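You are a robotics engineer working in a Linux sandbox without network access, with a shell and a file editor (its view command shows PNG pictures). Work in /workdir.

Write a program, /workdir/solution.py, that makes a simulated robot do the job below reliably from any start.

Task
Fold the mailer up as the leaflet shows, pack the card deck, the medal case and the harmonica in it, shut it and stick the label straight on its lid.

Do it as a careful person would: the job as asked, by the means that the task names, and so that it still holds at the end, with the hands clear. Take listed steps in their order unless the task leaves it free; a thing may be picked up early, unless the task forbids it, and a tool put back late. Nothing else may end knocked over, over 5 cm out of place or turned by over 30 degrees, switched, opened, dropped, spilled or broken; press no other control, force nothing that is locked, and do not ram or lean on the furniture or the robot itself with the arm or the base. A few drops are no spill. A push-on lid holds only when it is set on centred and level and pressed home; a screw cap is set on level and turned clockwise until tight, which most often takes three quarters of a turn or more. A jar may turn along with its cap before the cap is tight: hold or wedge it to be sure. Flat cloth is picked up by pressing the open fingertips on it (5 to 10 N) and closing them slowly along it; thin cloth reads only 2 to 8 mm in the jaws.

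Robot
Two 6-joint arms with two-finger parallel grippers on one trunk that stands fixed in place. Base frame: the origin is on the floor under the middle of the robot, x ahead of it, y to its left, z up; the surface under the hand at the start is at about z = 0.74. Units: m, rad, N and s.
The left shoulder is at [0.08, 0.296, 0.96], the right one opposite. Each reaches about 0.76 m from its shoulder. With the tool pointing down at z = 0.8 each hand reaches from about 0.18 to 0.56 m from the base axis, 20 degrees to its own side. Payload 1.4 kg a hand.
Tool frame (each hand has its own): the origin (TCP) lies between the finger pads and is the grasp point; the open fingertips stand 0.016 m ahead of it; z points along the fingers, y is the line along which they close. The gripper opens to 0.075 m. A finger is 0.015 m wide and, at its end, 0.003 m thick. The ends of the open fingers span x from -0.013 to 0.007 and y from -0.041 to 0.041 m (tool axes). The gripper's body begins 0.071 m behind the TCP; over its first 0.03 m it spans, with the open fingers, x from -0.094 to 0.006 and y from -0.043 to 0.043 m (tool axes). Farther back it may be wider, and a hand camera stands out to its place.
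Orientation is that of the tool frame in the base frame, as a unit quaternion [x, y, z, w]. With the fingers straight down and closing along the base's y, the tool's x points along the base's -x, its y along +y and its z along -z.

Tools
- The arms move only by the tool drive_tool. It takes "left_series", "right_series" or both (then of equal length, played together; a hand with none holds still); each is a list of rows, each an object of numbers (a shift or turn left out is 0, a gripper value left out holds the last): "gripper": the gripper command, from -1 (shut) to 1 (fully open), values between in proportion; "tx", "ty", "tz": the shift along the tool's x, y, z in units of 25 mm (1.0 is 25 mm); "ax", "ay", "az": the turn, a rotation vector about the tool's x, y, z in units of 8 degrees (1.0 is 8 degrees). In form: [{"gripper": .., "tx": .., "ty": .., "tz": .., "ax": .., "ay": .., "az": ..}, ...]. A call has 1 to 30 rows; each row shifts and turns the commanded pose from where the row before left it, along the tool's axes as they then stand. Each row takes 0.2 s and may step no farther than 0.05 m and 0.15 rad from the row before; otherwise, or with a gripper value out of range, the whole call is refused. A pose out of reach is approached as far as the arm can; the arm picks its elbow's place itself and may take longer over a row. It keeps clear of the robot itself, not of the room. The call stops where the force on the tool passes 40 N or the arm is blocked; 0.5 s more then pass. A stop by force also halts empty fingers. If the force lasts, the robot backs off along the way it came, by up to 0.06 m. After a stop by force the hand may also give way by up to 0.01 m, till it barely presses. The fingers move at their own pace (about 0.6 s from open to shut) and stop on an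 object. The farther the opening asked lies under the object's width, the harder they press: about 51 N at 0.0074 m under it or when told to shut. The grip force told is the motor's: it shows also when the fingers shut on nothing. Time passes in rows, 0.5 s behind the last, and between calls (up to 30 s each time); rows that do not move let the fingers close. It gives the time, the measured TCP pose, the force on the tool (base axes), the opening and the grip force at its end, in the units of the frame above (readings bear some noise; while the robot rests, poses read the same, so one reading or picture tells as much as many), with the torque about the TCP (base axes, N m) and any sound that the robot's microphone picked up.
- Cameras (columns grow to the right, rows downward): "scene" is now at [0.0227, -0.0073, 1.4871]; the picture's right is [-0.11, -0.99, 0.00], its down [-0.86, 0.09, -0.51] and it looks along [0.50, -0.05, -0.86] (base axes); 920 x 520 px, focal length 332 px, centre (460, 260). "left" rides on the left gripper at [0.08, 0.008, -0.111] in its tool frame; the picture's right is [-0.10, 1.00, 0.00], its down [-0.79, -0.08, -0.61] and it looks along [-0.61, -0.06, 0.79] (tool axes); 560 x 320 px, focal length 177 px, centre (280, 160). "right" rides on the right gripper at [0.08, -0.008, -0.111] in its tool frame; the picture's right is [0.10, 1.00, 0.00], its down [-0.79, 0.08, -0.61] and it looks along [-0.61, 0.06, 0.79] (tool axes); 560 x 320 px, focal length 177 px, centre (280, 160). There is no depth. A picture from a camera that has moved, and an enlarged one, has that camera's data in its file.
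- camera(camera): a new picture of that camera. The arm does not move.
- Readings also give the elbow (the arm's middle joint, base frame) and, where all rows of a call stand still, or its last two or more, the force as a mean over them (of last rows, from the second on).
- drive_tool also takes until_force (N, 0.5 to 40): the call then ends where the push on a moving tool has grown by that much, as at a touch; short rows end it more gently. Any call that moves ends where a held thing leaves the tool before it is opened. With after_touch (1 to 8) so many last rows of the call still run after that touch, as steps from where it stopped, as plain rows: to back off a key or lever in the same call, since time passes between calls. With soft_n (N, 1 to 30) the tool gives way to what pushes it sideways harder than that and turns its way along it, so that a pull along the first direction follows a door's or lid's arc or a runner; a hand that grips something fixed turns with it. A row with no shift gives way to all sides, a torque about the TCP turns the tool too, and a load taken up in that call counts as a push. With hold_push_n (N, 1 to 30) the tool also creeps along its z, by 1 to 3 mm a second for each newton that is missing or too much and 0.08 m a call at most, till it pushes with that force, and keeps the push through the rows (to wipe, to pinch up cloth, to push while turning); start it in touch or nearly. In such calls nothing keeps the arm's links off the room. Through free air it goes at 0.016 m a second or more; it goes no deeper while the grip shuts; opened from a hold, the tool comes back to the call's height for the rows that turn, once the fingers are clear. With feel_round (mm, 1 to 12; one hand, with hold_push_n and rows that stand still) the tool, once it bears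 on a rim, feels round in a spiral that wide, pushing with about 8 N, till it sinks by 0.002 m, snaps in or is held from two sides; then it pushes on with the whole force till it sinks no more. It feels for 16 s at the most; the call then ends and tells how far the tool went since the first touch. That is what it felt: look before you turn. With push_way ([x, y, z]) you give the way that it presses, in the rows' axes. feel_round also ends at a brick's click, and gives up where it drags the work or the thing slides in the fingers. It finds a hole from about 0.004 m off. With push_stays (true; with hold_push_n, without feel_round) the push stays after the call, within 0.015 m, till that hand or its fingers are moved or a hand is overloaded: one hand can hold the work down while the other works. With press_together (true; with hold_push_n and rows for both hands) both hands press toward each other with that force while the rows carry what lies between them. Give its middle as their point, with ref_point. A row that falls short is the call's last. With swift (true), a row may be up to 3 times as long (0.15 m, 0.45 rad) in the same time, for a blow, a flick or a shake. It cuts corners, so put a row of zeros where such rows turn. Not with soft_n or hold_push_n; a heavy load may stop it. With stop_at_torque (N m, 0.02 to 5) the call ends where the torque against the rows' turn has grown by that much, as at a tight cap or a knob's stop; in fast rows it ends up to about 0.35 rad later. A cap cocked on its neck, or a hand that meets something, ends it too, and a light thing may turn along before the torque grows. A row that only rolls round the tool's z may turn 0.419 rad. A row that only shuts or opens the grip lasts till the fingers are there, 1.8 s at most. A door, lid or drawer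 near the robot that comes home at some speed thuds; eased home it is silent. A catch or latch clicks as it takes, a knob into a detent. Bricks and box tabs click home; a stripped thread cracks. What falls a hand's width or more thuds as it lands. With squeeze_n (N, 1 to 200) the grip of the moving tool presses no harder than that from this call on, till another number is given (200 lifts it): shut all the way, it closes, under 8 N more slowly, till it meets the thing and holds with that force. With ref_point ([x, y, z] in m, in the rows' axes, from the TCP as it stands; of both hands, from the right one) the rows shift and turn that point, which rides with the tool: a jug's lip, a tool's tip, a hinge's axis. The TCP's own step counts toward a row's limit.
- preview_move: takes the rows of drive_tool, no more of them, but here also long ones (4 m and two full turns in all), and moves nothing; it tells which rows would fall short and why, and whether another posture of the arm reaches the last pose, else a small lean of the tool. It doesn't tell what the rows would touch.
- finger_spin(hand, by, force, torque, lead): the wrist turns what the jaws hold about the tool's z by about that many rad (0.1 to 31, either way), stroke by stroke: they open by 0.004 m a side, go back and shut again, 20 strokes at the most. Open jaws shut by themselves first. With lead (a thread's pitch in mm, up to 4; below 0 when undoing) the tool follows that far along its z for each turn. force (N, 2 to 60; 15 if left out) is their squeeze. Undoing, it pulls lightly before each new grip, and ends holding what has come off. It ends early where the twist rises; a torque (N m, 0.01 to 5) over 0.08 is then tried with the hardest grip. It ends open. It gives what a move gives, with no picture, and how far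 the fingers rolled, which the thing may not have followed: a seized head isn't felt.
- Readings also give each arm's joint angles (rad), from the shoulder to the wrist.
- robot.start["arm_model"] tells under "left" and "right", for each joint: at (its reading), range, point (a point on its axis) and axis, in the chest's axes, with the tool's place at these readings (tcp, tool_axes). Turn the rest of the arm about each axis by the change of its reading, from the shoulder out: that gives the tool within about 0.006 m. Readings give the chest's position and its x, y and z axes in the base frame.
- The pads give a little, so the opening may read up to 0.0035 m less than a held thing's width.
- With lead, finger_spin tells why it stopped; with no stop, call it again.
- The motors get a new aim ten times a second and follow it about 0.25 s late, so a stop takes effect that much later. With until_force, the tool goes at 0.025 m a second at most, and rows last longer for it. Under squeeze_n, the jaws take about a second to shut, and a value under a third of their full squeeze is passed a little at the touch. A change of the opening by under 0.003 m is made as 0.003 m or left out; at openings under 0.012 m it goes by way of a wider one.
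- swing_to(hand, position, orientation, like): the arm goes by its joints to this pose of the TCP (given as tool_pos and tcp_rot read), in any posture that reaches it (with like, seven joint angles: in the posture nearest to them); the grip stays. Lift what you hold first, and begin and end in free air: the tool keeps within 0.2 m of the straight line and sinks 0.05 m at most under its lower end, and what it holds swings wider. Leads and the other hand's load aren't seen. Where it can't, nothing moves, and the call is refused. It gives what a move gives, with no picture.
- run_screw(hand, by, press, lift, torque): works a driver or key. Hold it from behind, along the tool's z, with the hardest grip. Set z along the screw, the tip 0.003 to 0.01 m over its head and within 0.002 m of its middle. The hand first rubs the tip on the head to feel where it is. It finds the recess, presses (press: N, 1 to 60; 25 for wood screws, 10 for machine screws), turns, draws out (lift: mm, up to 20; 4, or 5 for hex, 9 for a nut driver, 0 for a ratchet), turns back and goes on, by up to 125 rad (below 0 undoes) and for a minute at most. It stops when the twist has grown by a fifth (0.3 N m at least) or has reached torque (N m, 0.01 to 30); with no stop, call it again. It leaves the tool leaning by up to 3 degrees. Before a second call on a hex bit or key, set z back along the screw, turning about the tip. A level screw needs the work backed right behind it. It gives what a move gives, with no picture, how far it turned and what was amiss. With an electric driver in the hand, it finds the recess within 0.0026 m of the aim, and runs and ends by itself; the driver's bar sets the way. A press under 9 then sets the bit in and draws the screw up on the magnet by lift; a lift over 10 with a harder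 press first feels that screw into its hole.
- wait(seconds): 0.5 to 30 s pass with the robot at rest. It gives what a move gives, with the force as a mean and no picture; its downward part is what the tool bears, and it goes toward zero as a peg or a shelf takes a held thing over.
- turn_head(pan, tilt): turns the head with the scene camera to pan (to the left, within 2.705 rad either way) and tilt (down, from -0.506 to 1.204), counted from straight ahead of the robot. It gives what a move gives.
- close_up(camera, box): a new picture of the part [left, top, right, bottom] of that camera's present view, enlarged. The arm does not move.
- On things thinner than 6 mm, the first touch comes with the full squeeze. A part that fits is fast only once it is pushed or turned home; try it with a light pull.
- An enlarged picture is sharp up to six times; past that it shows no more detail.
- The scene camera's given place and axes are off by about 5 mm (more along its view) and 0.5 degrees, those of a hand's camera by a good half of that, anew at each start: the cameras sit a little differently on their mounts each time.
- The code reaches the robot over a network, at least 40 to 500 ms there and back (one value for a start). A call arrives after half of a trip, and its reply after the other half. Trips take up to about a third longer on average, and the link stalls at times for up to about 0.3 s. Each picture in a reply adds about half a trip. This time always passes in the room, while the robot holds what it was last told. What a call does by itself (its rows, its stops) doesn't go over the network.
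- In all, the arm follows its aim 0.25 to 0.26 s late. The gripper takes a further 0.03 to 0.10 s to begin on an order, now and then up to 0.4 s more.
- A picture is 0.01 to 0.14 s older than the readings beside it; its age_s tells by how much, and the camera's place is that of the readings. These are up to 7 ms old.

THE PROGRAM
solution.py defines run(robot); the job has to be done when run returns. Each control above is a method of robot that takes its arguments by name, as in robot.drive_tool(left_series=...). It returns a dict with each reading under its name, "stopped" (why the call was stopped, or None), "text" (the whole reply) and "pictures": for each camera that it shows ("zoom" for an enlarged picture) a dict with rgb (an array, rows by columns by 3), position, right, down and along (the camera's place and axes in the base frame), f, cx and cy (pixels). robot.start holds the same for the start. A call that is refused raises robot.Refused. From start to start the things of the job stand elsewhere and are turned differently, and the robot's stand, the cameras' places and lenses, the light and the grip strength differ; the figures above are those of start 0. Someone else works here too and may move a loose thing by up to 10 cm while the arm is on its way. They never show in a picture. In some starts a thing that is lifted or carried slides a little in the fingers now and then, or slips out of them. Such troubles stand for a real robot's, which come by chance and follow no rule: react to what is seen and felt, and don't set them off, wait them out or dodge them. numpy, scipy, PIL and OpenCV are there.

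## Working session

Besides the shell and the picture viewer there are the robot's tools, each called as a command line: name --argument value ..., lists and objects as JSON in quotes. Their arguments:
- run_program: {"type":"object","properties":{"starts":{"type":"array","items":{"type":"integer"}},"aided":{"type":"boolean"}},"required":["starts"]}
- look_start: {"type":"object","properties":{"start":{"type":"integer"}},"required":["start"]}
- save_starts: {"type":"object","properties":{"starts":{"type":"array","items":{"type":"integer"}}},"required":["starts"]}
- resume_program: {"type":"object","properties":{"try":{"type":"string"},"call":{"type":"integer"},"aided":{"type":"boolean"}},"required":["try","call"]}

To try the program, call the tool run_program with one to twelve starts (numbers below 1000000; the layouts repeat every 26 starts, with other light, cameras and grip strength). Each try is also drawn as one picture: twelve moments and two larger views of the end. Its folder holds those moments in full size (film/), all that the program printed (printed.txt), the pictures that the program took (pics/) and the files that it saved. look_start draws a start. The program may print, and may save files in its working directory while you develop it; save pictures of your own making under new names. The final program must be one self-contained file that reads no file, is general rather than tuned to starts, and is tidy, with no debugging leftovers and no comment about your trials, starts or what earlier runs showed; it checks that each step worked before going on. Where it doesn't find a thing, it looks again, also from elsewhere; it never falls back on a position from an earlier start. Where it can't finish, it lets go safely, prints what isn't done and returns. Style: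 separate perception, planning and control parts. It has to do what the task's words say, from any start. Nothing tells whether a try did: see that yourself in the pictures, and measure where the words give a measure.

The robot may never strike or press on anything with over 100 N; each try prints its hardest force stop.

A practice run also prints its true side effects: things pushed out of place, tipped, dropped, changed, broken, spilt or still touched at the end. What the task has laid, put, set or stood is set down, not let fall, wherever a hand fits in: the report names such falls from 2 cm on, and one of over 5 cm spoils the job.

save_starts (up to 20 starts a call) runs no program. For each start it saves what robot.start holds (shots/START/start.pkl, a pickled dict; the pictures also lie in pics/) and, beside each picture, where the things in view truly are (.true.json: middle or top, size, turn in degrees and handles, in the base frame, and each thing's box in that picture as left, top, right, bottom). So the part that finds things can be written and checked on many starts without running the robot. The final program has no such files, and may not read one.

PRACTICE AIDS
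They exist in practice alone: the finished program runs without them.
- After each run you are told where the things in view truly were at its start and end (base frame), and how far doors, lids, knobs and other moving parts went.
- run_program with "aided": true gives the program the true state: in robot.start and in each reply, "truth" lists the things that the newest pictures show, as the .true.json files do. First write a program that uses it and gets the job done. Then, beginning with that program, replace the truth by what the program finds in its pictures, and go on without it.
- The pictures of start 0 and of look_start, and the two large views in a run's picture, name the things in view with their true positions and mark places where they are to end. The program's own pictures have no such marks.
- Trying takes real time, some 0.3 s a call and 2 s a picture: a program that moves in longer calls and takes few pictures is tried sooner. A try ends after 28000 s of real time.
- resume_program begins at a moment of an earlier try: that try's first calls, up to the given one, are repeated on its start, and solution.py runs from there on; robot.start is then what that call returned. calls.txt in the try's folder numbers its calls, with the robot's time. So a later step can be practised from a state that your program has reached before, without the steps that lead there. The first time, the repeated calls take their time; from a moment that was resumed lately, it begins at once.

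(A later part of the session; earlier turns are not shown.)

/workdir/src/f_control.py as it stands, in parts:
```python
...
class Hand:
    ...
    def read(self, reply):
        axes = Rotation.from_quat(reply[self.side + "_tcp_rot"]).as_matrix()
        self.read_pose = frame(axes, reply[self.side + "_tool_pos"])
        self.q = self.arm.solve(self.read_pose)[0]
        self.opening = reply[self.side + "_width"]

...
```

run_program --starts '[12,3]' --aided true

```text
start 12: the program ran to its end; ended at 404 s after 178 calls; force stops 0; side effects: keepsake box is still touched; picture: runs/065_start12/film.png
truly, at the start (base frame, m): mailer middle [0.41, 0.033, 0.741], turned -87.0 degrees; card deck middle [0.47, 0.441, 0.748], turned -139.0 degrees; mailer inside top [0.414, 0.033, 0.743], turned -87.0 degrees; medal case middle [0.597, 0.334, 0.748], turned -174.0 degrees; harmonica middle [0.296, -0.266, 0.748], turned -151.0 degrees; label middle [0.524, -0.319, 0.815], turned -88.0 degrees; mailer left front ear middle [0.31, 0.15, 0.741], turned to -0.0 degrees (shut 90.0, open 0.0); mailer left wall top middle [0.402, 0.208, 0.741], turned to 0.0 degrees (shut 90.0, open 0.0); mailer left inner wall middle [0.4, 0.247, 0.741], turned to 0.0 degrees (shut 90.0, open 0.0); mailer left outer wall middle [0.403, 0.168, 0.741], turned to -0.0 degrees (shut 90.0, open 0.0); mailer right front ear middle [0.321, -0.093, 0.741], turned to -0.0 degrees (shut 90.0, open 0.0); mailer front wall middle [0.315, 0.029, 0.741], turned to -0.0 degrees (shut 90.0, open 0.0); mailer left back ear middle [0.498, 0.159, 0.741], turned to 0.0 degrees (shut 90.0, open 0.0); mailer right outer wall middle [0.416, -0.102, 0.741], turned to -0.0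 degrees (shut 90.0, open 0.0); mailer right wall top middle [0.418, -0.142, 0.741], turned to 0.0 degrees (shut 90.0, open 0.0); mailer back wall middle [0.505, 0.037, 0.741], turned to -0.0 degrees (shut 90.0, open 0.0)
truly, at the end (base frame, m): mailer middle [0.409, 0.009, 0.741], turned -50.0 degrees; card deck middle [0.47, 0.441, 0.748], turned -139.0 degrees; mailer inside top [0.412, 0.012, 0.743], turned -50.0 degrees; medal case middle [0.597, 0.334, 0.748], turned -174.0 degrees; harmonica middle [0.293, -0.297, 0.748], turned 180.0 degrees; label middle [0.524, -0.319, 0.815], turned -88.0 degrees; mailer back wall middle [0.478, 0.067, 0.761], turned to 32.4 degrees (shut 90.0, open 0.0); mailer front wall middle [0.336, -0.052, 0.742], turned to 0.0 degrees (shut 90.0, open 0.0); mailer left back ear middle [0.4, 0.16, 0.76], turned to 0.0 degrees (shut 90.0, open 0.0); mailer right front ear middle [0.415, -0.144, 0.742], turned to 0.0 degrees (shut 90.0, open 0.0); mailer left outer wall middle [0.323, 0.113, 0.741], turned to 0.0 degrees (shut 90.0, open 0.0); mailer right back ear middle [0.555, -0.027, 0.76], turned to -0.0 degrees (shut 90.0, open 0.0); mailer lid middle [0.539, 0.118, 0.812], turned to 0.1 degrees (shut 90.0, open 0.0); mailer right outer wall middle [0.496, -0.094, 0.742], turned to 0.0 degrees (shut 90.0, open 0.0); mailer left wall top middle [0.297, 0.144, 0.742], turned to 0.0 degrees (shut 90.0, open 0.0); mailer left front ear middle [0.259, 0.042, 0.742], turned to 0.0 degrees (shut 90.0, open 0.0)
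truly, parts that move: mailer left front ear turns from 90 (shut) to 0 (open) degrees: -0 at the start, -0 to -0 on the way, 0 at the end; mailer left wall top turns from 90 (shut) to 0 (open) degrees: 0 at the start, 0 to 0 on the way, 0 at the end; mailer left inner wall turns from 90 (shut) to 0 (open) degrees: 0 at the start, 0 to 0 on the way, 0 at the end; mailer left outer wall turns from 90 (shut) to 0 (open) degrees: -0 at the start, -0 to 0.1 on the way, 0 at the end; mailer right front ear turns from 90 (shut) to 0 (open) degrees: -0 at the start, -0 to -0 on the way, 0 at the end; mailer front wall turns from 90 (shut) to 0 (open) degrees: -0 at the start, -0 to 1.1 on the way, 0 at the end; mailer left back ear turns from 90 (shut) to 0 (open) degrees: 0 at the start, 0 to 0 on the way, 0 at the end; mailer right outer wall turns from 90 (shut) to 0 (open) degrees: -0 at the start, -0 to 0.1 on the way, 0 at the end

start 3: the program ran to its end; ended at 118 s after 62 calls; force stops 0; side effects: none; picture: runs/065_start3/film.png
truly, at the start (base frame, m): mailer middle [0.328, -0.069, 0.741], turned -108.0 degrees; card deck middle [0.415, 0.39, 0.748], turned 166.0 degrees; mailer inside top [0.332, -0.071, 0.743], turned -108.0 degrees; medal case middle [0.487, 0.222, 0.748], turned -22.0 degrees; harmonica middle [0.244, -0.434, 0.748], turned 170.0 degrees; label middle [0.351, -0.479, 0.815], turned -103.0 degrees; mailer left front ear middle [0.277, 0.075, 0.741], turned to -0.0 degrees (shut 90.0, open 0.0); mailer right back ear middle [0.379, -0.214, 0.741], turned to 0.0 degrees (shut 90.0, open 0.0); mailer right wall top middle [0.273, -0.235, 0.741], turned to 0.0 degrees (shut 90.0, open 0.0); mailer right outer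 wall middle [0.286, -0.198, 0.741], turned to -0.0 degrees (shut 90.0, open 0.0); mailer right inner wall middle [0.261, -0.273, 0.741], turned to 0.0 degrees (shut 90.0, open 0.0); mailer front wall middle [0.238, -0.04, 0.741], turned to -0.0 degrees (shut 90.0, open 0.0); mailer left outer wall middle [0.371, 0.059, 0.741], turned to -0.0 degrees (shut 90.0, open 0.0); mailer left wall top middle [0.383, 0.097, 0.741], turned to 0.0 degrees (shut 90.0, open 0.0); mailer right lid wing middle [0.472, -0.238, 0.741], turned to 0.0 degrees (shut 90.0, open 0.0); mailer left inner wall middle [0.395, 0.134, 0.741], turned to 0.0 degrees (shut 90.0, open 0.0)
truly, at the end (base frame, m): mailer middle [0.328, -0.069, 0.741], turned -108.0 degrees; card deck middle [0.415, 0.39, 0.748], turned 166.0 degrees; mailer inside top [0.332, -0.071, 0.743], turned -108.0 degrees; medal case middle [0.485, 0.219, 0.748], turned -21.0 degrees; harmonica middle [0.244, -0.434, 0.748], turned 170.0 degrees; label middle [0.351, -0.479, 0.815], turned -103.0 degrees; mailer left inner wall middle [0.395, 0.134, 0.741], turned to 0.0 degrees (shut 90.0, open 0.0); mailer left wall top middle [0.383, 0.097, 0.741], turned to 0.0 degrees (shut 90.0, open 0.0); mailer right inner wall middle [0.261, -0.273, 0.741], turned to 0.0 degrees (shut 90.0, open 0.0); mailer left outer wall middle [0.371, 0.059, 0.741], turned to -0.0 degrees (shut 90.0, open 0.0); mailer left back ear middle [0.456, 0.016, 0.741], turned to 0.0 degrees (shut 90.0, open 0.0); mailer right wall top middle [0.273, -0.235, 0.741], turned to 0.0 degrees (shut 90.0, open 0.0); mailer right outer wall middle [0.286, -0.198, 0.741], turned to -0.0 degrees (shut 90.0, open 0.0); mailer left lid wing middle [0.544, -0.021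, 0.741], turned to 0.0 degrees (shut 90.0, open 0.0); mailer left front ear middle [0.277, 0.075, 0.741], turned to -0.0 degrees (shut 90.0, open 0.0); mailer right back ear middle [0.379, -0.214, 0.741], turned to 0.0 degrees (shut 90.0, open 0.0)
truly, parts that move: mailer left front ear turns from 90 (shut) to 0 (open) degrees: -0 at the start, -0 to -0 on the way, -0 at the end; mailer right back ear turns from 90 (shut) to 0 (open) degrees: 0 at the start, 0 to 0 on the way, 0 at the end; mailer right wall top turns from 90 (shut) to 0 (open) degrees: 0 at the start, 0 to 0 on the way, 0 at the end; mailer right outer wall turns from 90 (shut) to 0 (open) degrees: -0 at the start, -0 to -0 on the way, -0 at the end; mailer right inner wall turns from 90 (shut) to 0 (open) degrees: 0 at the start, 0 to 0 on the way, 0 at the end; mailer front wall turns from 90 (shut) to 0 (open) degrees: -0 at the start, -0 to -0 on the way, -0 at the end; mailer left outer wall turns from 90 (shut) to 0 (open) degrees: -0 at the start, -0 to -0 on the way, -0 at the end; mailer left wall top turns from 90 (shut) to 0 (open) degrees: 0 at the start, 0 to 0 on the way, 0 at the end
```

```bash
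cd /workdir; cat exp/p6.py; echo -----; cat exp/lab1.py; echo ------; cat exp/lab2.py; ls runs | tail -3
```

```text
def label_bite(bend, skew, flip):
    """Tool axes in the label's frame."""
    n = turned(EX, -bend) @ EZ; z = turned(n, skew) @ turned(EX, -bend) @ EY
    return aimed(z, flip * np.cross(n, z))
-----
def see_label(b, tag, at):
    R = b.robot; uv = project(b.scene, at)
    R.close_up(camera='scene', box=[int(uv[0] - 64), int(uv[1] - 36), int(uv[0] + 64), int(uv[1] + 36)]); L = dict(R.T['label']); L.pop('box', 0)
    log('LABEL', tag, L); b.st('right', tag)
def run(robot):
    b = Lab(robot, CAL12); dry_look(b); c = b.c; R = b.robot; P = 'right'; h = b.hands[P]
    for n in ('card deck', 'medal case', 'harmonica'): b.room.blocks.pop(n)
    b.blocks = lambda: None
    L = R.T['label']; T = frame(turned(EZ, L['yaw']), L['centre']); b.room.blocks['feeder'] = Block(place(T, [0, .038, -.0375]), L['yaw'], (.12, .118, .075))
    A = label_bite(35, -30, -1); w = Waypoint(T[:3, :3] @ A, place(T, [0, -.031, .002]), TIP, .03); b.check(P, w)
    b.travel(P, w.but(-.04 * w.axes[:, 2])); resync(b, P); c.move(P, w); see_label(b, 'at', T[:3, 3]); R.camera(camera='right')
    w = w.but(opening=0); c.move(P, *[w] * 5); see_label(b, 'shut', T[:3, 3]); b.save('bit')
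    c.move(P, w.but(.02 * EZ - .005 * T[:3, 1])); see_label(b, 'up2', T[:3, 3])
    c.move(P, w.but(.05 * EZ - .01 * T[:3, 1])); see_label(b, 'up5', T[:3, 3])
    c.move(P, w.but(.10 * EZ - .02 * T[:3, 1])); see_label(b, 'up10', T[:3, 3] + .08 * EZ); R.camera(camera='right')
    M = b.m.pose @ frame(np.eye(3), (.02, 0, .0745)); A = label_bite(25, -30, -1); w = Waypoint(M[:3, :3] @ A, place(M, [0, -.031, .006]), TIP, 0); b.check(P, w)
    look = Waypoint(aimed(leaning(-EY, 75), EZ), b.m.point(-.13, 0, .13), TIP, .075); b.check('left', look); b.travel('left', look)
    b.travel(P, w.but(.09 * EZ)); see_label(b, 'over', M[:3, 3] + .05 * EZ); R.camera(camera='right'); R.camera(camera='left'); b.save('over')
------
def see_label(b, tag, at):
    R = b.robot; R.camera(camera='left'); L = dict(R.T['label']); L.pop('box', 0)
    log('LABEL', tag, L); b.st('right', tag)
def run(robot):
    b = Lab(robot, CAL12); dry_look(b); c = b.c; R = b.robot; P = 'right'; h = b.hands[P]
    b.room.blocks.clear()
    b.blocks = lambda: None
    M = b.m.pose @ frame(np.eye(3), (.02, 0, .0725))
    def at(y, z, bend=28, **k): return Waypoint(M[:3, :3] @ label_bite(bend, -25, -1), place(M, [0, y, z]), TIP, **{'opening': 0, **k})
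    end = at(-.035, .012); b.check(P, end)
    T = [Touch(place(M, [-.01, .03, z]), -EZ, -f * EZ, b.m) for z, f in ((.045, 0), (.003, 0), (0, 6))]
    path, margin = plan_pokes(b.room, 'left', T, keys=2, others=postures(b, P, [end, at(-.023, .05)], 2)); log('   check', margin, np.round(inverse(M)[:3, :3] @ path[0].axes, 2).T)
    b.travel('left', path[0].but(-.03 * path[0].axes[:, 2]))
    resync(b, P)
    c.move(P, at(-.021, .052)); see_label(b, 'near', M[:3, 3])
    c.move(P, at(-.022, .04), at(-.029, .025), pace=.005); see_label(b, 'touch', M[:3, 3])
    c.move(P, end, pace=.005); see_label(b, 'down', M[:3, 3]); b.save('down')
    c.move('left', *path); b.st('left'); see_label(b, 'pressed', 0)
    c.move(P, *[end.but(.004 * EZ, opening=.012)] * 3); see_label(b, 'open', M[:3, 3])
    c.move(P, at(-.06, .014, opening=.012), pace=.005); see_label(b, 'back', M[:3, 3])
    c.move(P, at(-.07, .05, opening=.012), pace=.008); see_label(b, 'up', M[:3, 3])
    park(b, 'right'); b.save('held'); c.move('left', *path[::-1]); park(b, 'left'); b.look('end', half=.12); b.save('laid'); log(R.T['label'])
063_start4
065_start12
065_start3
```

```bash
cd /workdir; cat runs/065_start12/log.txt; echo; cat runs/065_start3/log.txt; cat dev/sheet.py
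```

```text
== 0 find the mailer
  measure_blank 4 (0.42 0.03 -87.60) w0.03
== 1 calibrate the left arm
  measure_blank 25 (0.42 0.03 -87.55) w0.02
== 2 calibrate the right arm
  measure_blank 47 (0.42 0.03 -87.55) w0.02
CHECKPOINT 3 48 pics 24 t 95 cpu 11
== 3 make room for the mailer
  find_item  card deck (0.48 0.43) 40 s0.71
  find_item  card deck (0.48 0.43) 40 s0.92
  find_item  medal case (0.61 0.33) 6 s0.81
  find_item  medal case (0.61 0.33) 8 s0.88
  find_item  harmonica (0.30 -0.27) 29 s0.84
  find_item  harmonica (0.30 -0.27) 29 s0.80
  plan_stations  (0.41 0.00 -51.00) (0.40 0.04 -90.00) (0.39 0.00 -90.00)
  plan_transfer  harmonica right m20 to (0.30 -0.30)
  find_item  harmonica (0.30 -0.27) 28 s0.82
  move_item 55 harmonica 
CHECKPOINT 4 67 pics 30 t 127 cpu 16
== 4 lay the blank ready
  measure_blank 70 (0.42 0.03 -87.56) w0.02
  plan_drag  12/12 span 0.42 to (0.41 0.00 -51.00)
  measure_blank 84 (0.44 0.02 -67.27) w0.01
  plan_drag  12/12 span 0.42 to (0.41 0.00 -51.00)
  measure_blank 98 (0.41 0.01 -56.47) w0.03
  plan_drag  3/3 span 0.42 to (0.41 0.00 -51.00)
  measure_blank 111 (0.41 0.00 -51.32) w0.02
CHECKPOINT 5 112 pics 38 t 237 cpu 23
== 5 fold the long walls
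  plan_hold  right F18
  LOOK 125 0.415 0.005 -51 e+8,-3,-0.4 w0.34 BW=3(3)
  LOOK 132 0.415 0.005 -51 e+8,-3,-0.3 w0.34 BW=35(34)
  plan_hold  left F18
  LOOK 146 0.418 0.007 -50 e+9,-4,-0.2 w0.21 FW=5(0)
  LOOK 154 0.418 0.006 -50 e+9,-4,-0.3 w0.20 FW=4(0)
  LOOK 162 0.418 0.006 -50 e+9,-4,-0.3 w0.20 FW=4(0)
  LOOK 170 0.417 0.007 -50 e+8,-4,-0.4 w0.20 FW=4(0)
  LOOK 178 0.417 0.007 -50 e+8,-2,-0.3 w0.20 FW=4(0) RFE=3(0)
FAILED 178 Traceback (most recent call last):
  File "solution.py", line 2327, in go
  File "solution.py", line 2104, in fold_long_walls
  File "solution.py", line 2076, in lift_wall
<run_path>.Setback: the front wall does not lift


== 0 find the mailer
  measure_blank 4 (0.33 -0.07 -108.69) w0.05
== 1 calibrate the left arm
  measure_blank 25 (0.33 -0.07 -108.71) w0.03
== 2 calibrate the right arm
  measure_blank 46 (0.33 -0.07 -108.71) w0.02
CHECKPOINT 3 47 pics 24 t 93 cpu 11
== 3 make room for the mailer
  find_item  card deck (0.43 0.39) 165 s0.80
  find_item  card deck (0.42 0.39) 165 s0.93
  find_item  medal case (0.50 0.22) 159 s0.75
  find_item  medal case (0.50 0.22) 159 s0.88
  find_item  harmonica (0.25 -0.43) 170 s0.85
  find_item  harmonica (0.25 -0.43) 170 s0.78
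  plan_stations  (0.41 0.00 -51.00) (0.40 0.04 -90.00) (0.39 0.00 -90.00)
  plan_transfer  medal case left m20 to (0.56 0.32)
  find_item  medal case (0.50 0.22) 159 s0.87
   TEXT 62 stopped in row 1 (left hand): the held thing left the tool; the commanded pose is now the measured one
   STOP 62 stopped in row 1 (left hand): the held thing left the tool; the commanded pose is now the measured one
FAILED 62 Traceback (most recent call last):
  File "solution.py", line 2327, in go
  File "solution.py", line 1994, in clear_ground
  File "solution.py", line 2310, in g
  File "solution.py", line 1974, in move_item
  File "solution.py", line 1772, in travel
  File "solution.py", line 1726, in glide
  File "solution.py", line 1702, in play
<run_path>.Setback: a move was stopped: stopped in row 1 (left hand): the held thing left the tool; the commanded pose is now the measured one

import sys,glob,cv2,numpy as np,os
def last(): return sorted(glob.glob('/workdir/runs/*'))[-1]
if __name__=='__main__':
    a=sys.argv[1:];run=last() if a[0]=='-' else glob.glob('/workdir/runs/%03d_*'%int(a[0]))[0]
    pat=a[1];cols=int(a[2]) if len(a)>2 else 3
    f=sorted(sum([glob.glob(f'{run}/pics/*{p}*.png') for p in pat.split(',')],[]));f=[x for x in f if not os.path.basename(x).startswith('000')] or f
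    if len(a)>3: f=eval('f['+a[3]+']') if ':' in a[3] else [f[int(i)] for i in a[3].split(',')]
    w=(int(a[4]) if len(a)>4 else 1680)//cols;h=int(w*.568);ims=[]
    for x in f:
        im=cv2.resize(cv2.imread(x),(w,h),interpolation=cv2.INTER_AREA);im=(255*(im/255.)**.8).astype(np.uint8);cv2.putText(im,os.path.basename(x)[:-4],(4,16),0,.5,(0,255,255),1);ims.append(im)
    while len(ims)%cols: ims.append(ims[0]*0)
    cv2.imwrite('/workdir/dev/t.png',np.vstack([np.hstack(ims[i:i+cols]) for i in range(0,len(ims),cols)]));print(run,len(f))
```

```bash
cd /workdir; python3 - <<'EOF'
s=open('dev/sheet.py').read()
s=s.replace("glob.glob('/workdir/runs/%03d_*'%int(a[0]))[0]","glob.glob('/workdir/runs/%03d_start%s'%(int(a[0].split('_')[0]),(a[0]+'_*').split('_')[1]))[0]")
open('dev/sheet.py','w').write(s)
s=open('dev/mk').read()
s=s.replace("f=glob.glob('runs/%03d_*/cp_%s.pkl'%(int(r),c))[0]","f=glob.glob('runs/%03d_start%s/cp_%s.pkl'%(int(r.split('_')[0]),(r+'_*').split('_')[1],c))[0]")
open('dev/mk','w').write(s)
EOF
python3 dev/sheet.py 65_12 zoom,right 3 -9: 1400; ls exp; grep -n "front" exp/prim.py exp/p2.py | cut -c1-260 | head -30
```

```text
/workdir/runs/065_start12 9
all.py
back1.py
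back2.py
back3.py
creep.py
ear1.py
flick1.py
flick2.py
flick3.py
front1.py
lab0.py
lab1.py
lab2.py
lid1.py
lid2.py
p2.py
p3.py
p4.py
p5.py
p6.py
pack1.py
prim.py
right1.py
right2.py
right3.py
s1.py
side1.py
side2.py
walls0.py
walls1.py
walls2.py
exp/prim.py:160:    F = m.frames()['front wall']; A = aimed(F[:3, 1], m.way(camera, 0, 0)) @ turned(EY, -tilt)
exp/prim.py:171:                    g = b.room.gaps(side, q, .03, mailer=m, skip=['arm', 'front wall'])
exp/prim.py:179:    b.room.mailer = m = m.folded({'front wall': upright}); b.c.move(side, pinch_way(m, side, *grip), pinch_way(m, side, *grip, force=force), pace=.01); b.st(side, 'pinch')
```

View /workdir/dev/t.png

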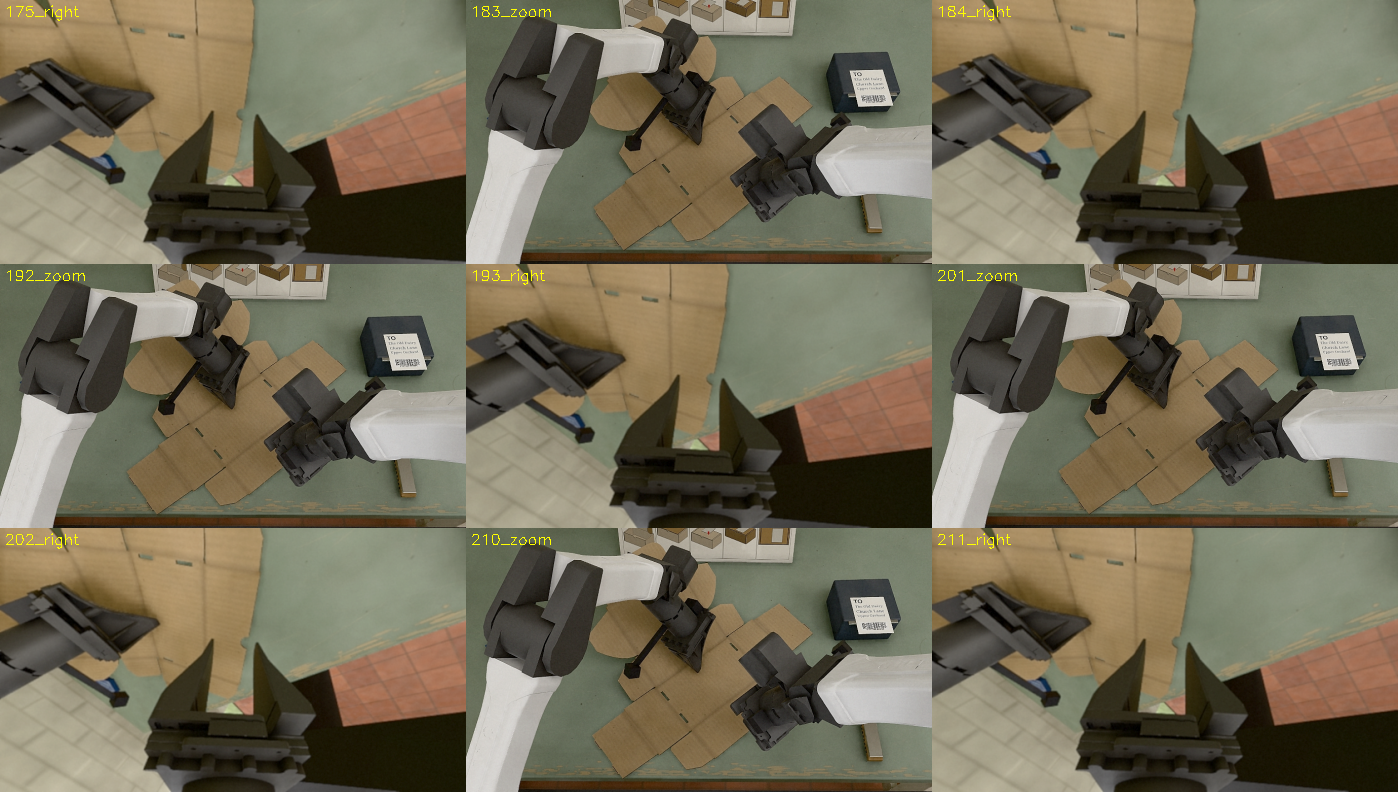

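```bash
cd /workdir; sed -n 1,110p exp/prim.py | cut -c1-420; cat exp/walls2.py | cut -c1-400
```

```text
YIELD = 1.2
def scoop(m, crease, panel, edge, steps, camera, tilt=0, opening=.04, moment=.22, skew=0):
    """steps: (angle, lean, depth, axial force)"""
    path = []; P = PANELS[crease]; inward = -(m.frames()[P.parent][:3, :3] @ P.outward)
    for angle, lean, depth, axial in steps:
        F = m.folded({crease: angle}).frames(); T = F[panel]; R = F[crease][:3, :3]
        corner = place(T, [*edge, -CARD / 2]); along, normal = R @ P.outward, R @ EZ
        lever = (corner - place(F[crease], P.hinge)) @ along
        z = leaning(inward, lean); A = turned(normal, skew) @ aimed(z, camera) @ turned(EY, -tilt)
        tip = corner + z * depth if lean + angle < 90 else corner - along * depth
        path.append(Waypoint(A, tip, fingertip(A, -inward, opening) + EX * .005 * np.clip(tilt / 10, -1, 1), opening, normal * moment * min(1, angle / 14) / lever - along * axial))
    return path
def ramp(rows, step=8):
    rows = np.array(rows, float); a = np.linspace(rows[0, 0], rows[-1, 0], int(abs(rows[-1, 0] - rows[0, 0]) / step) + 2)
    return np.array([np.interp(a, rows[:, 0], rows[:, j]) for j in range(rows.shape[1])]).T

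def poking(hand, points, lean=20):
    out = unit((points - hand.arm.base) * [1, 1, 0])
    return aimed(leaning(out, lean), -out)

def plan_drag(room, m, goal, edge_x=.2):
    turn = wrap(goal.yaw - m.yaw); n = int(max(abs(turn) / 5, np.hypot(goal.x - m.x, goal.y - m.y) / .02)) + 1
    stages = [m.moved(m.x + (goal.x - m.x) * t, m.y + (goal.y - m.y) * t, m.yaw + turn * t) for t in np.linspace(0, 1, n + 1)]
    grid = np.array([(x, y, 0) for x in np.arange(-.225, .23, .045) for y in np.arange(-.12, .31, .04)])
    F = m.frames(); flat = [k for k in PANELS if F[k][2, 2] > .998 and F[k][2, 3] < TABLE_Z + .02]
    spots = grid[np.min([PANELS[k].outside(grid) for k in flat], 0) < -.014]
    tracks = np.stack([place(s.pose, spots) for s in stages], 1)
    lasts, wrists = {}, {}
    for side, hand in room.hands.items():
        A = poking(hand, tracks); q, slack = hand.arm.reach(frame(A, tracks - A @ TIP).reshape(-1, 4, 4))
        q = q.reshape(len(spots), -1, 6); ok = (slack.reshape(len(spots), -1) > .3) & (tracks[..., 0] > edge_x + .015)
        for k, s in enumerate(stages):
            live = ok[:, :k + 1].all(1)
            if live.any():
                g = room.gaps(side, q[live, k], 0, mailer=s, skip=flat + ['arm']); g.pop('table')
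                ok[live, k] = np.min([np.minimum(*p) for p in g.values()], 0) > .015
        lasts[side] = np.cumprod(ok, 1).sum(1) - 1; wrists[side] = q
    pairs = [(min(lasts['left'][i], lasts['right'][j]), np.linalg.norm(spots[i] - spots[j]), i, j) for i in range(len(spots)) for j in range(len(spots))]
    for last, span, i, j in sorted((p for p in pairs if p[0] > 0 and p[1] > .28), key=lambda p: (-p[0], -p[1])):
        if all(np.minimum(*room.gaps('left', wrists['left'][i, k], 0, skip=['mailer'], other=(wrists['right'][j, k], 0))['arm']) > .035 for k in (0, last // 2, last)):
            return {'left': tracks[i, :last + 1], 'right': tracks[j, :last + 1]}, last == n

def drag(b, goal, N=8, mu=.55):
    for attempt in range(6):
        m = b.m
        if np.hypot(m.x - goal.x, m.y - goal.y) < .015 and abs(wrap(m.yaw - goal.yaw)) < 6: return
        tracks, whole = plan_drag(b.room, m, goal)
        log('   check drag', whole, {s: (np.round(t[0], 2), np.round(t[-1], 2)) for s, t in tracks.items()})
        W = {s: [Waypoint(poking(b.hands[s], p), p, opening=0, force=-N * EZ + mu * N * d) for p, d in zip(t, unit(np.r_[[[0, 0, 0]], np.diff(t, axis=0)]))] for s, t in tracks.items()}
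        for s in SIDES: b.travel(s, W[s][0].but(.025 * EZ, force=0 * EZ))
        b.c.follow(.008, **{s: [W[s][0].but(force=0 * EZ), W[s][0]] for s in SIDES})
        for s in SIDES: b.st(s, 'down')
        b.c.follow(.012, **W)
        for s in SIDES: b.st(s, 'dragged')
        b.c.follow(.008, **{s: [W[s][-1].but(force=-N * EZ), W[s][-1].but(force=0 * EZ), W[s][-1].but(.04 * EZ, force=0 * EZ)] for s in SIDES})
        b.look('drag')
        if 'DRY' in globals(): b.room.mailer = m.moved(goal.x, goal.y, goal.yaw); return

def park(b, side):
    p = np.array([.25, .33 * -SIGN[side], .92]); h = b.hands[side]
    b.travel(side, Waypoint(poking(h, p, 10), p))
def press(b, side, w):
    free = w.but(force=0 * EZ); b.travel(side, free.but(-.025 * w.axes[:, 2])); b.c.move(side, free, w, pace=.012); b.st(side, 'hold')
def release(b, side, back=.04):
    h = b.hands[side]; w = h.goal.but(target=place(h.pose, h.goal.point), force=0 * EZ)
    b.c.move(side, w.but(.003 * EZ), w.but(-back * w.axes[:, 2]), pace=.012)
def assume(b, **a):
    if 'DRY' in globals(): b.room.mailer = b.m.folded({k.replace('_', ' '): v for k, v in a.items()})
def dry_look(b):
    if 'DRY' in globals(): b.look = lambda *a, **k: None

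def flat_panels(m): 
    F = m.frames(); return [k for k in PANELS if F[k][2, 2] > .998 and F[k][2, 3] < TABLE_Z + .02]
def plan_hold(room, side, spots, states, others=(), N=20):
    arm = room.hands[side].arm
    A = np.array([aimed(leaning(turned(EZ, d) @ EX, l), turned(EZ, d + r) @ EX) for l in (10, 20, 30, 40) for d in range(0, 360, 20) for r in range(0, 360, 30)])
    A, P = np.tile(A, (len(spots), 1, 1)), np.repeat(spots, len(A), 0)
    q, slack = arm.reach(frame(A, P - A @ TIP)); keep = slack > .15; A, P, q, slack = A[keep], P[keep], q[keep], slack[keep]
    give = -arm.jacobian(q, TIP)[:, 2] / JOINT_STIFFNESS; F = np.minimum(N, .2 / abs(give).max(1)); qc = q + give * F[:, None]
    score = np.minimum(np.minimum(slack, arm.solve(arm.tool(qc))[1]) * .08, .025)
    def tighten(gaps):
        nonlocal A, P, q, qc, score, F
        for name, (f, r) in gaps.items(): score = np.minimum(score, r if name == 'table' else np.minimum(f + .008, r))
        keep = np.argsort(-score - F * .0005)[:max(60, len(score) // 2)]; A, P, q, qc, score, F = A[keep], P[keep], q[keep], qc[keep], score[keep], F[keep]
    tighten(room.gaps(side, q, 0, skip=['mailer', 'arm']))
    g = room.gaps(side, qc, 0, skip=['mailer', 'arm']); tighten({k: g[k] for k in ('platform', 'trunk')})
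    for s in states: tighten({'m': room.gaps(side, q, 0, mailer=s, skip=flat_panels(s) + ['arm'])['mailer']})
    for o in others:
        tighten({'a': room.gaps(side, q, 0, skip=['mailer'], other=o)['arm']}); tighten({'a': room.gaps(side, qc, 0, skip=['mailer'], other=o)['arm']})
    k = np.argmax(score + F * .0005 - .004 * A[:, 2, 2] - .001 * abs(q[:, 5]))
    log('   check holdplan', side, len(A), 'score %.3f F %.0f' % (score[k], F[k]), np.round(A[k][:, 2], 2), np.round(q[k], 2), mm(place(inverse(states[0].pose), P[k])))
    if score[k] < .015: log('   check   why', {n: mm(np.min(v)) for n, v in room.gaps(side, qc[k], 0, skip=['mailer', 'arm']).items() if n in ('platform', 'trunk')}, [mm(room.gaps(side, q[k], 0, mailer=s, skip=flat_panels(s) + ['arm'])['mailer']).tolist() for s in states], [[mm(np.min(room.gaps(side, x[k], 0, skip=['mailer'], other=o)['arm'])) for x in (q, qc)] for o in others])
    return Waypoint(A[k], P[k], opening=0, force=-F[k] * EZ)
def postures(b, side, path, n=5):
    path = [path[int(i)] for i in np.linspace(0, len(path) - 1, n)]; q, push = b.hands[side].motor_aims(path)
    return [(a, w.opening or 0) for a, w in zip(q + push, path)]

def flick(b, P, path, out, N=0, pace=.01, gap=.006):
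    c = b.c; w = path[0].but(force=0 * EZ); h = b.hands[P]; N = np.linalg.norm(path[0].force); push = unit(path[0].force)
    b.travel(P, w.but(out * gap + .012 * EZ))
    c.move(P, w.but(out * gap), w.but(out * gap, force=-3 * EZ), pace=.006)
    dz = -h.miss()[2] * EZ; w = w.but(dz)
    c.move(P, w.but(force=-3 * EZ + push * 5.5), w.but(force=-.5 * EZ + push * N), pace=.006); b.st(P, 'push')
    dz = dz - out * (h.miss() @ out)
    c.move(P, *[p.but(dz) for p in path[1:]], pace=pace); b.st(P, 'lift')
    return dz

def shove(m, crease, panel, rows, camera, step=5, moment=.22):
    """Shut fingers on the outer face. rows: angle, lean, tilt, x, y (edge point), depth, share of the moment"""
    path, states = [], []; P = PANELS[crease]; inward = -(m.frames()[P.parent][:3, :3] @ P.outward)
def run(robot):
    b = Lab(robot, CAL12); c = b.c; dry_look(b); m = b.m
    rows = [(30, 35, 0, .04, -.1315, .018, 0), (80, 32, 0, .04, -.1315, .016, .8), (140, 30, 0, .04, -.1315, .014, 1.4), (142, 30, 0, .04, -.1315, .014, 2.5)]
    path, states = shove(m, 'front wall', 'front wall', rows, m.way(1, 0, 0))
    park(b, 'right')
    hold = plan_hold(b.room, 'left', [m.point(x, y, .0015) for x in (-.02, 0) for y in (.03, .045)], states[::-7], postures(b, 'right', path), 18)
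    press(b, 'left', hold.but(force=hold.force + m.way(0, -1, 0) * 2))
    raise_wall(b, 'front wall', 'right', 'front wall', (.04, -.1315), (1, 0, 0), 0, 0, 6.5, None, 85)
    overfold(b, 'front wall', 'right', 'front wall', (1, 0, 0), rows, None)
    if b.m.angles['front wall'] < 70: return
    overfold(b, 'back wall', 'left', 'left lid wing', (-1, 0, 0), [(0, 32, 30, -.104, .234, .018, 0), (80, 32, 30, -.104, .234, .018, .8), (98, 32, 25, -.1, .234, .022, 1), (122, 30, 15, -.06, .234, .116, 1.1), (140, 22, 5, -.05, .234, .116, 1.4), (142, 22, 5, -.05, .234, .116, 2.3)], [(.19, 0), (.21, 0), (.19, .03)])
    if b.m.angles['back wall'] < 75 or b.m.angles['lid'] > 12: return
    park(b, 'left'); b.look('all'); b.save('walls')
    goal = (.40, .035, -90); grip = plan_pinch(b, 'right', [b.m, b.m.moved(*goal)]); pinch(b, 'right', grip, force=0); slide_box(b, 'right', grip, goal)
    b.c.move('right', pinch_way(b.m, 'right', *grip, force=10)); b.st('right', 'held'); b.look('turned'); b.save('turned')
    fold_ear(b, 'left front ear'); b.save('ear1'); fold_ear(b, 'left back ear'); b.save('ear2')
```

```bash
cd /workdir; sed -n 110,158p exp/prim.py | cut -c1-330; grep -A14 "^def raise_wall" -h exp/p2.py | cut -c1-300; for r in 031 032 033; do grep -n -B1 -A6 "right push" runs/${r}_*/log.txt | cut -c1-200 | head -24; done; grep -A6 "def st" dev/h.py | cut -c1-300
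```

```text
    path, states = [], []; P = PANELS[crease]; inward = -(m.frames()[P.parent][:3, :3] @ P.outward)
    for angle, lean, tilt, x, y, depth, share in ramp(rows, step):
        s = m.folded({crease: angle}); F = s.frames(); T = F[panel]; R = F[crease][:3, :3]
        corner = place(T, [x, y, -CARD / 2]); along, normal = R @ P.outward, R @ EZ
        A = aimed(leaning(inward, lean), camera) @ turned(EY, -tilt)
        tip = corner + leaning(inward, lean - 17) * depth if lean - 17 + angle < 90 else corner - along * depth
        lever = (tip - place(F[crease], P.hinge)) @ along
        path.append(Waypoint(A, tip, fingertip(A, inward, .006) + EX * .005 * np.clip(tilt / 10, -1, 1), 0, normal * moment * share / lever)); states.append(s)
    return path, states

def stroke(m, crease, panel, edge, rows, camera, step=4, opening=.04, moment=.22):
    """rows: angle, lean, depth, axial, tilt, skew"""
    return [scoop(m, crease, panel, edge, [s[:4]], camera, s[4], opening, moment, s[5])[0] for s in ramp(rows, step)]
def slack_off(b, P, way):
    w = b.hands[P].goal.but(force=0 * EZ); b.c.move(P, w, w.but(way), pace=.015)
def edge_height(m, panel, E): return place(m.frames()[panel], [*E, -CARD / 2])[2] - TABLE_Z
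def lift_path(m, crease, panel, E, rows, cam, side=0, step=4, opening=.04):
    return [w.but(force=w.force + m.way(1, 0, 0) * side * r[3]) for w, r in zip(stroke(m, crease, panel, E, rows, cam, step, opening), ramp(rows, step))]
def back_off(b, P, path, out):
    back = [w.but(force=0 * EZ) for w in path[::-1]][:int(len(path) * .7):2]
    b.c.move(P, *back, back[-1].but(out * .03 + .03 * EZ), pace=.02)
def raise_wall(b, crease, P, panel, E, camera, tilt, skew, N, spots, top, side=0):
    m0 = b.m
    c = b.c; H = OTHER[P]; s = np.sign(E[1]); see = dict(half=.2, at=(0, .04 * s + .03, .06)); key = crease.replace(' ', '_')
    for attempt in range(6):
        m = b.m; a = m.angles[crease]; out = m.way(0, s, 0); cam = m.way(*camera); h = edge_height(m, panel, E)
        if a > 25: break
        assert abs(m.yaw - m0.yaw) < 5 and attempt < 4
        flat = h < .009; d = 0 if flat else min(.016, (h - .003) * 1.1); lean = 10 if flat else 24
        rows = [(a, lean, d, N, tilt, skew), (max(a + 5, 20), lean, d, N, tilt, skew), (35, 24, d, N * .8, tilt, skew), (45, 28, d, N * .5, tilt, skew), (62, 28, .018, 0, tilt, skew * .8), (top, 28, .018, 0, tilt, skew * .3)]
        path = lift_path(m, crease, panel, E, rows, cam, side); log('--- raise', crease, flat); b.check(P, *path)
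        if attempt == 0 and spots: press(b, H, plan_hold(b.room, H, [m.point(*p, .0015) for p in spots], [m.folded({crease: x}) for x in np.linspace(top, a, 4)], postures(b, P, path), 18))
        if flat: flick(b, P, path, out, N)
        else:
            w = path[0].but(force=0 * EZ); b.travel(P, w.but(out * .025 + .003 * EZ)); c.move(P, w.but(out * .012), w); b.st(P, 'under')
            c.move(P, *path, pace=.012); b.st(P, 'end')
        b.look(**see); b.st(H); back_off(b, P, path, out); b.look('rest', **see, need={crease: 35}); assume(b, **{key: top * .55 - 5})
    if spots: release(b, H)
    b.save(crease[:4] + 'up')
def overfold(b, crease, P, panel, camera, rows, spots):
    c = b.c; H = OTHER[P]; s = np.sign(rows[0][4]); see = dict(half=.2, at=(0, .04 * s + .03, .06)); key = crease.replace(' ', '_')
    m = b.m; a = m.angles[crease]; out = m.way(0, s, 0); top = rows[-1][0]
    path, states = shove(m, crease, panel, [(a, *rows[0][1:])] + [r for r in rows[1:] if r[0] > a + 5], m.way(*camera))
    log('--- over', crease); b.check2(P, path, states)
    if spots: press(b, H, plan_hold(b.room, H, [m.point(*p, .0015) for p in spots], [m.folded({crease: x}) for x in np.linspace(top, a, 4)], postures(b, P, path), 16))
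    w = path[0].but(force=0 * EZ); b.travel(P, w.but(out * .025 + .003 * EZ)); c.move(P, w); b.st(P, 'under')
    c.move(P, *path, pace=.015); b.st(P, 'end'); c.wait(20); b.st(H); back_off(b, P, path, out); release(b, H)
    b.look('rest', **see, need={crease: 88}); assume(b, **{key: 88}); b.save(crease[:4] + 'over')

    def st(s, side, tag=''):
        h = s.hands[side]; I = inverse(s.m.pose)
        log(f"{s.robot.n:3d} {tag:10s} {side[0]} at={mm(place(I, place(h.pose, h.goal.point)))} miss={mm(I[:3, :3] @ h.miss())} F={np.round(I[:3, :3] @ h.force(), 1)} Fr={np.round(-I[:3, :3] @ s.robot.last[side + '_contact_force'], 1)} w={h.opening * 1e3:.1f}")
    def travel(s, side, w, margin=0.02, skip=()):
        h = s.hands[side]; q, slack = h.arm.reach(w.pose)
        if slack < 0: log('UNREACH', side, slack, np.round(q, 2))
        opening = max(h.opening, w.opening or 0)
```

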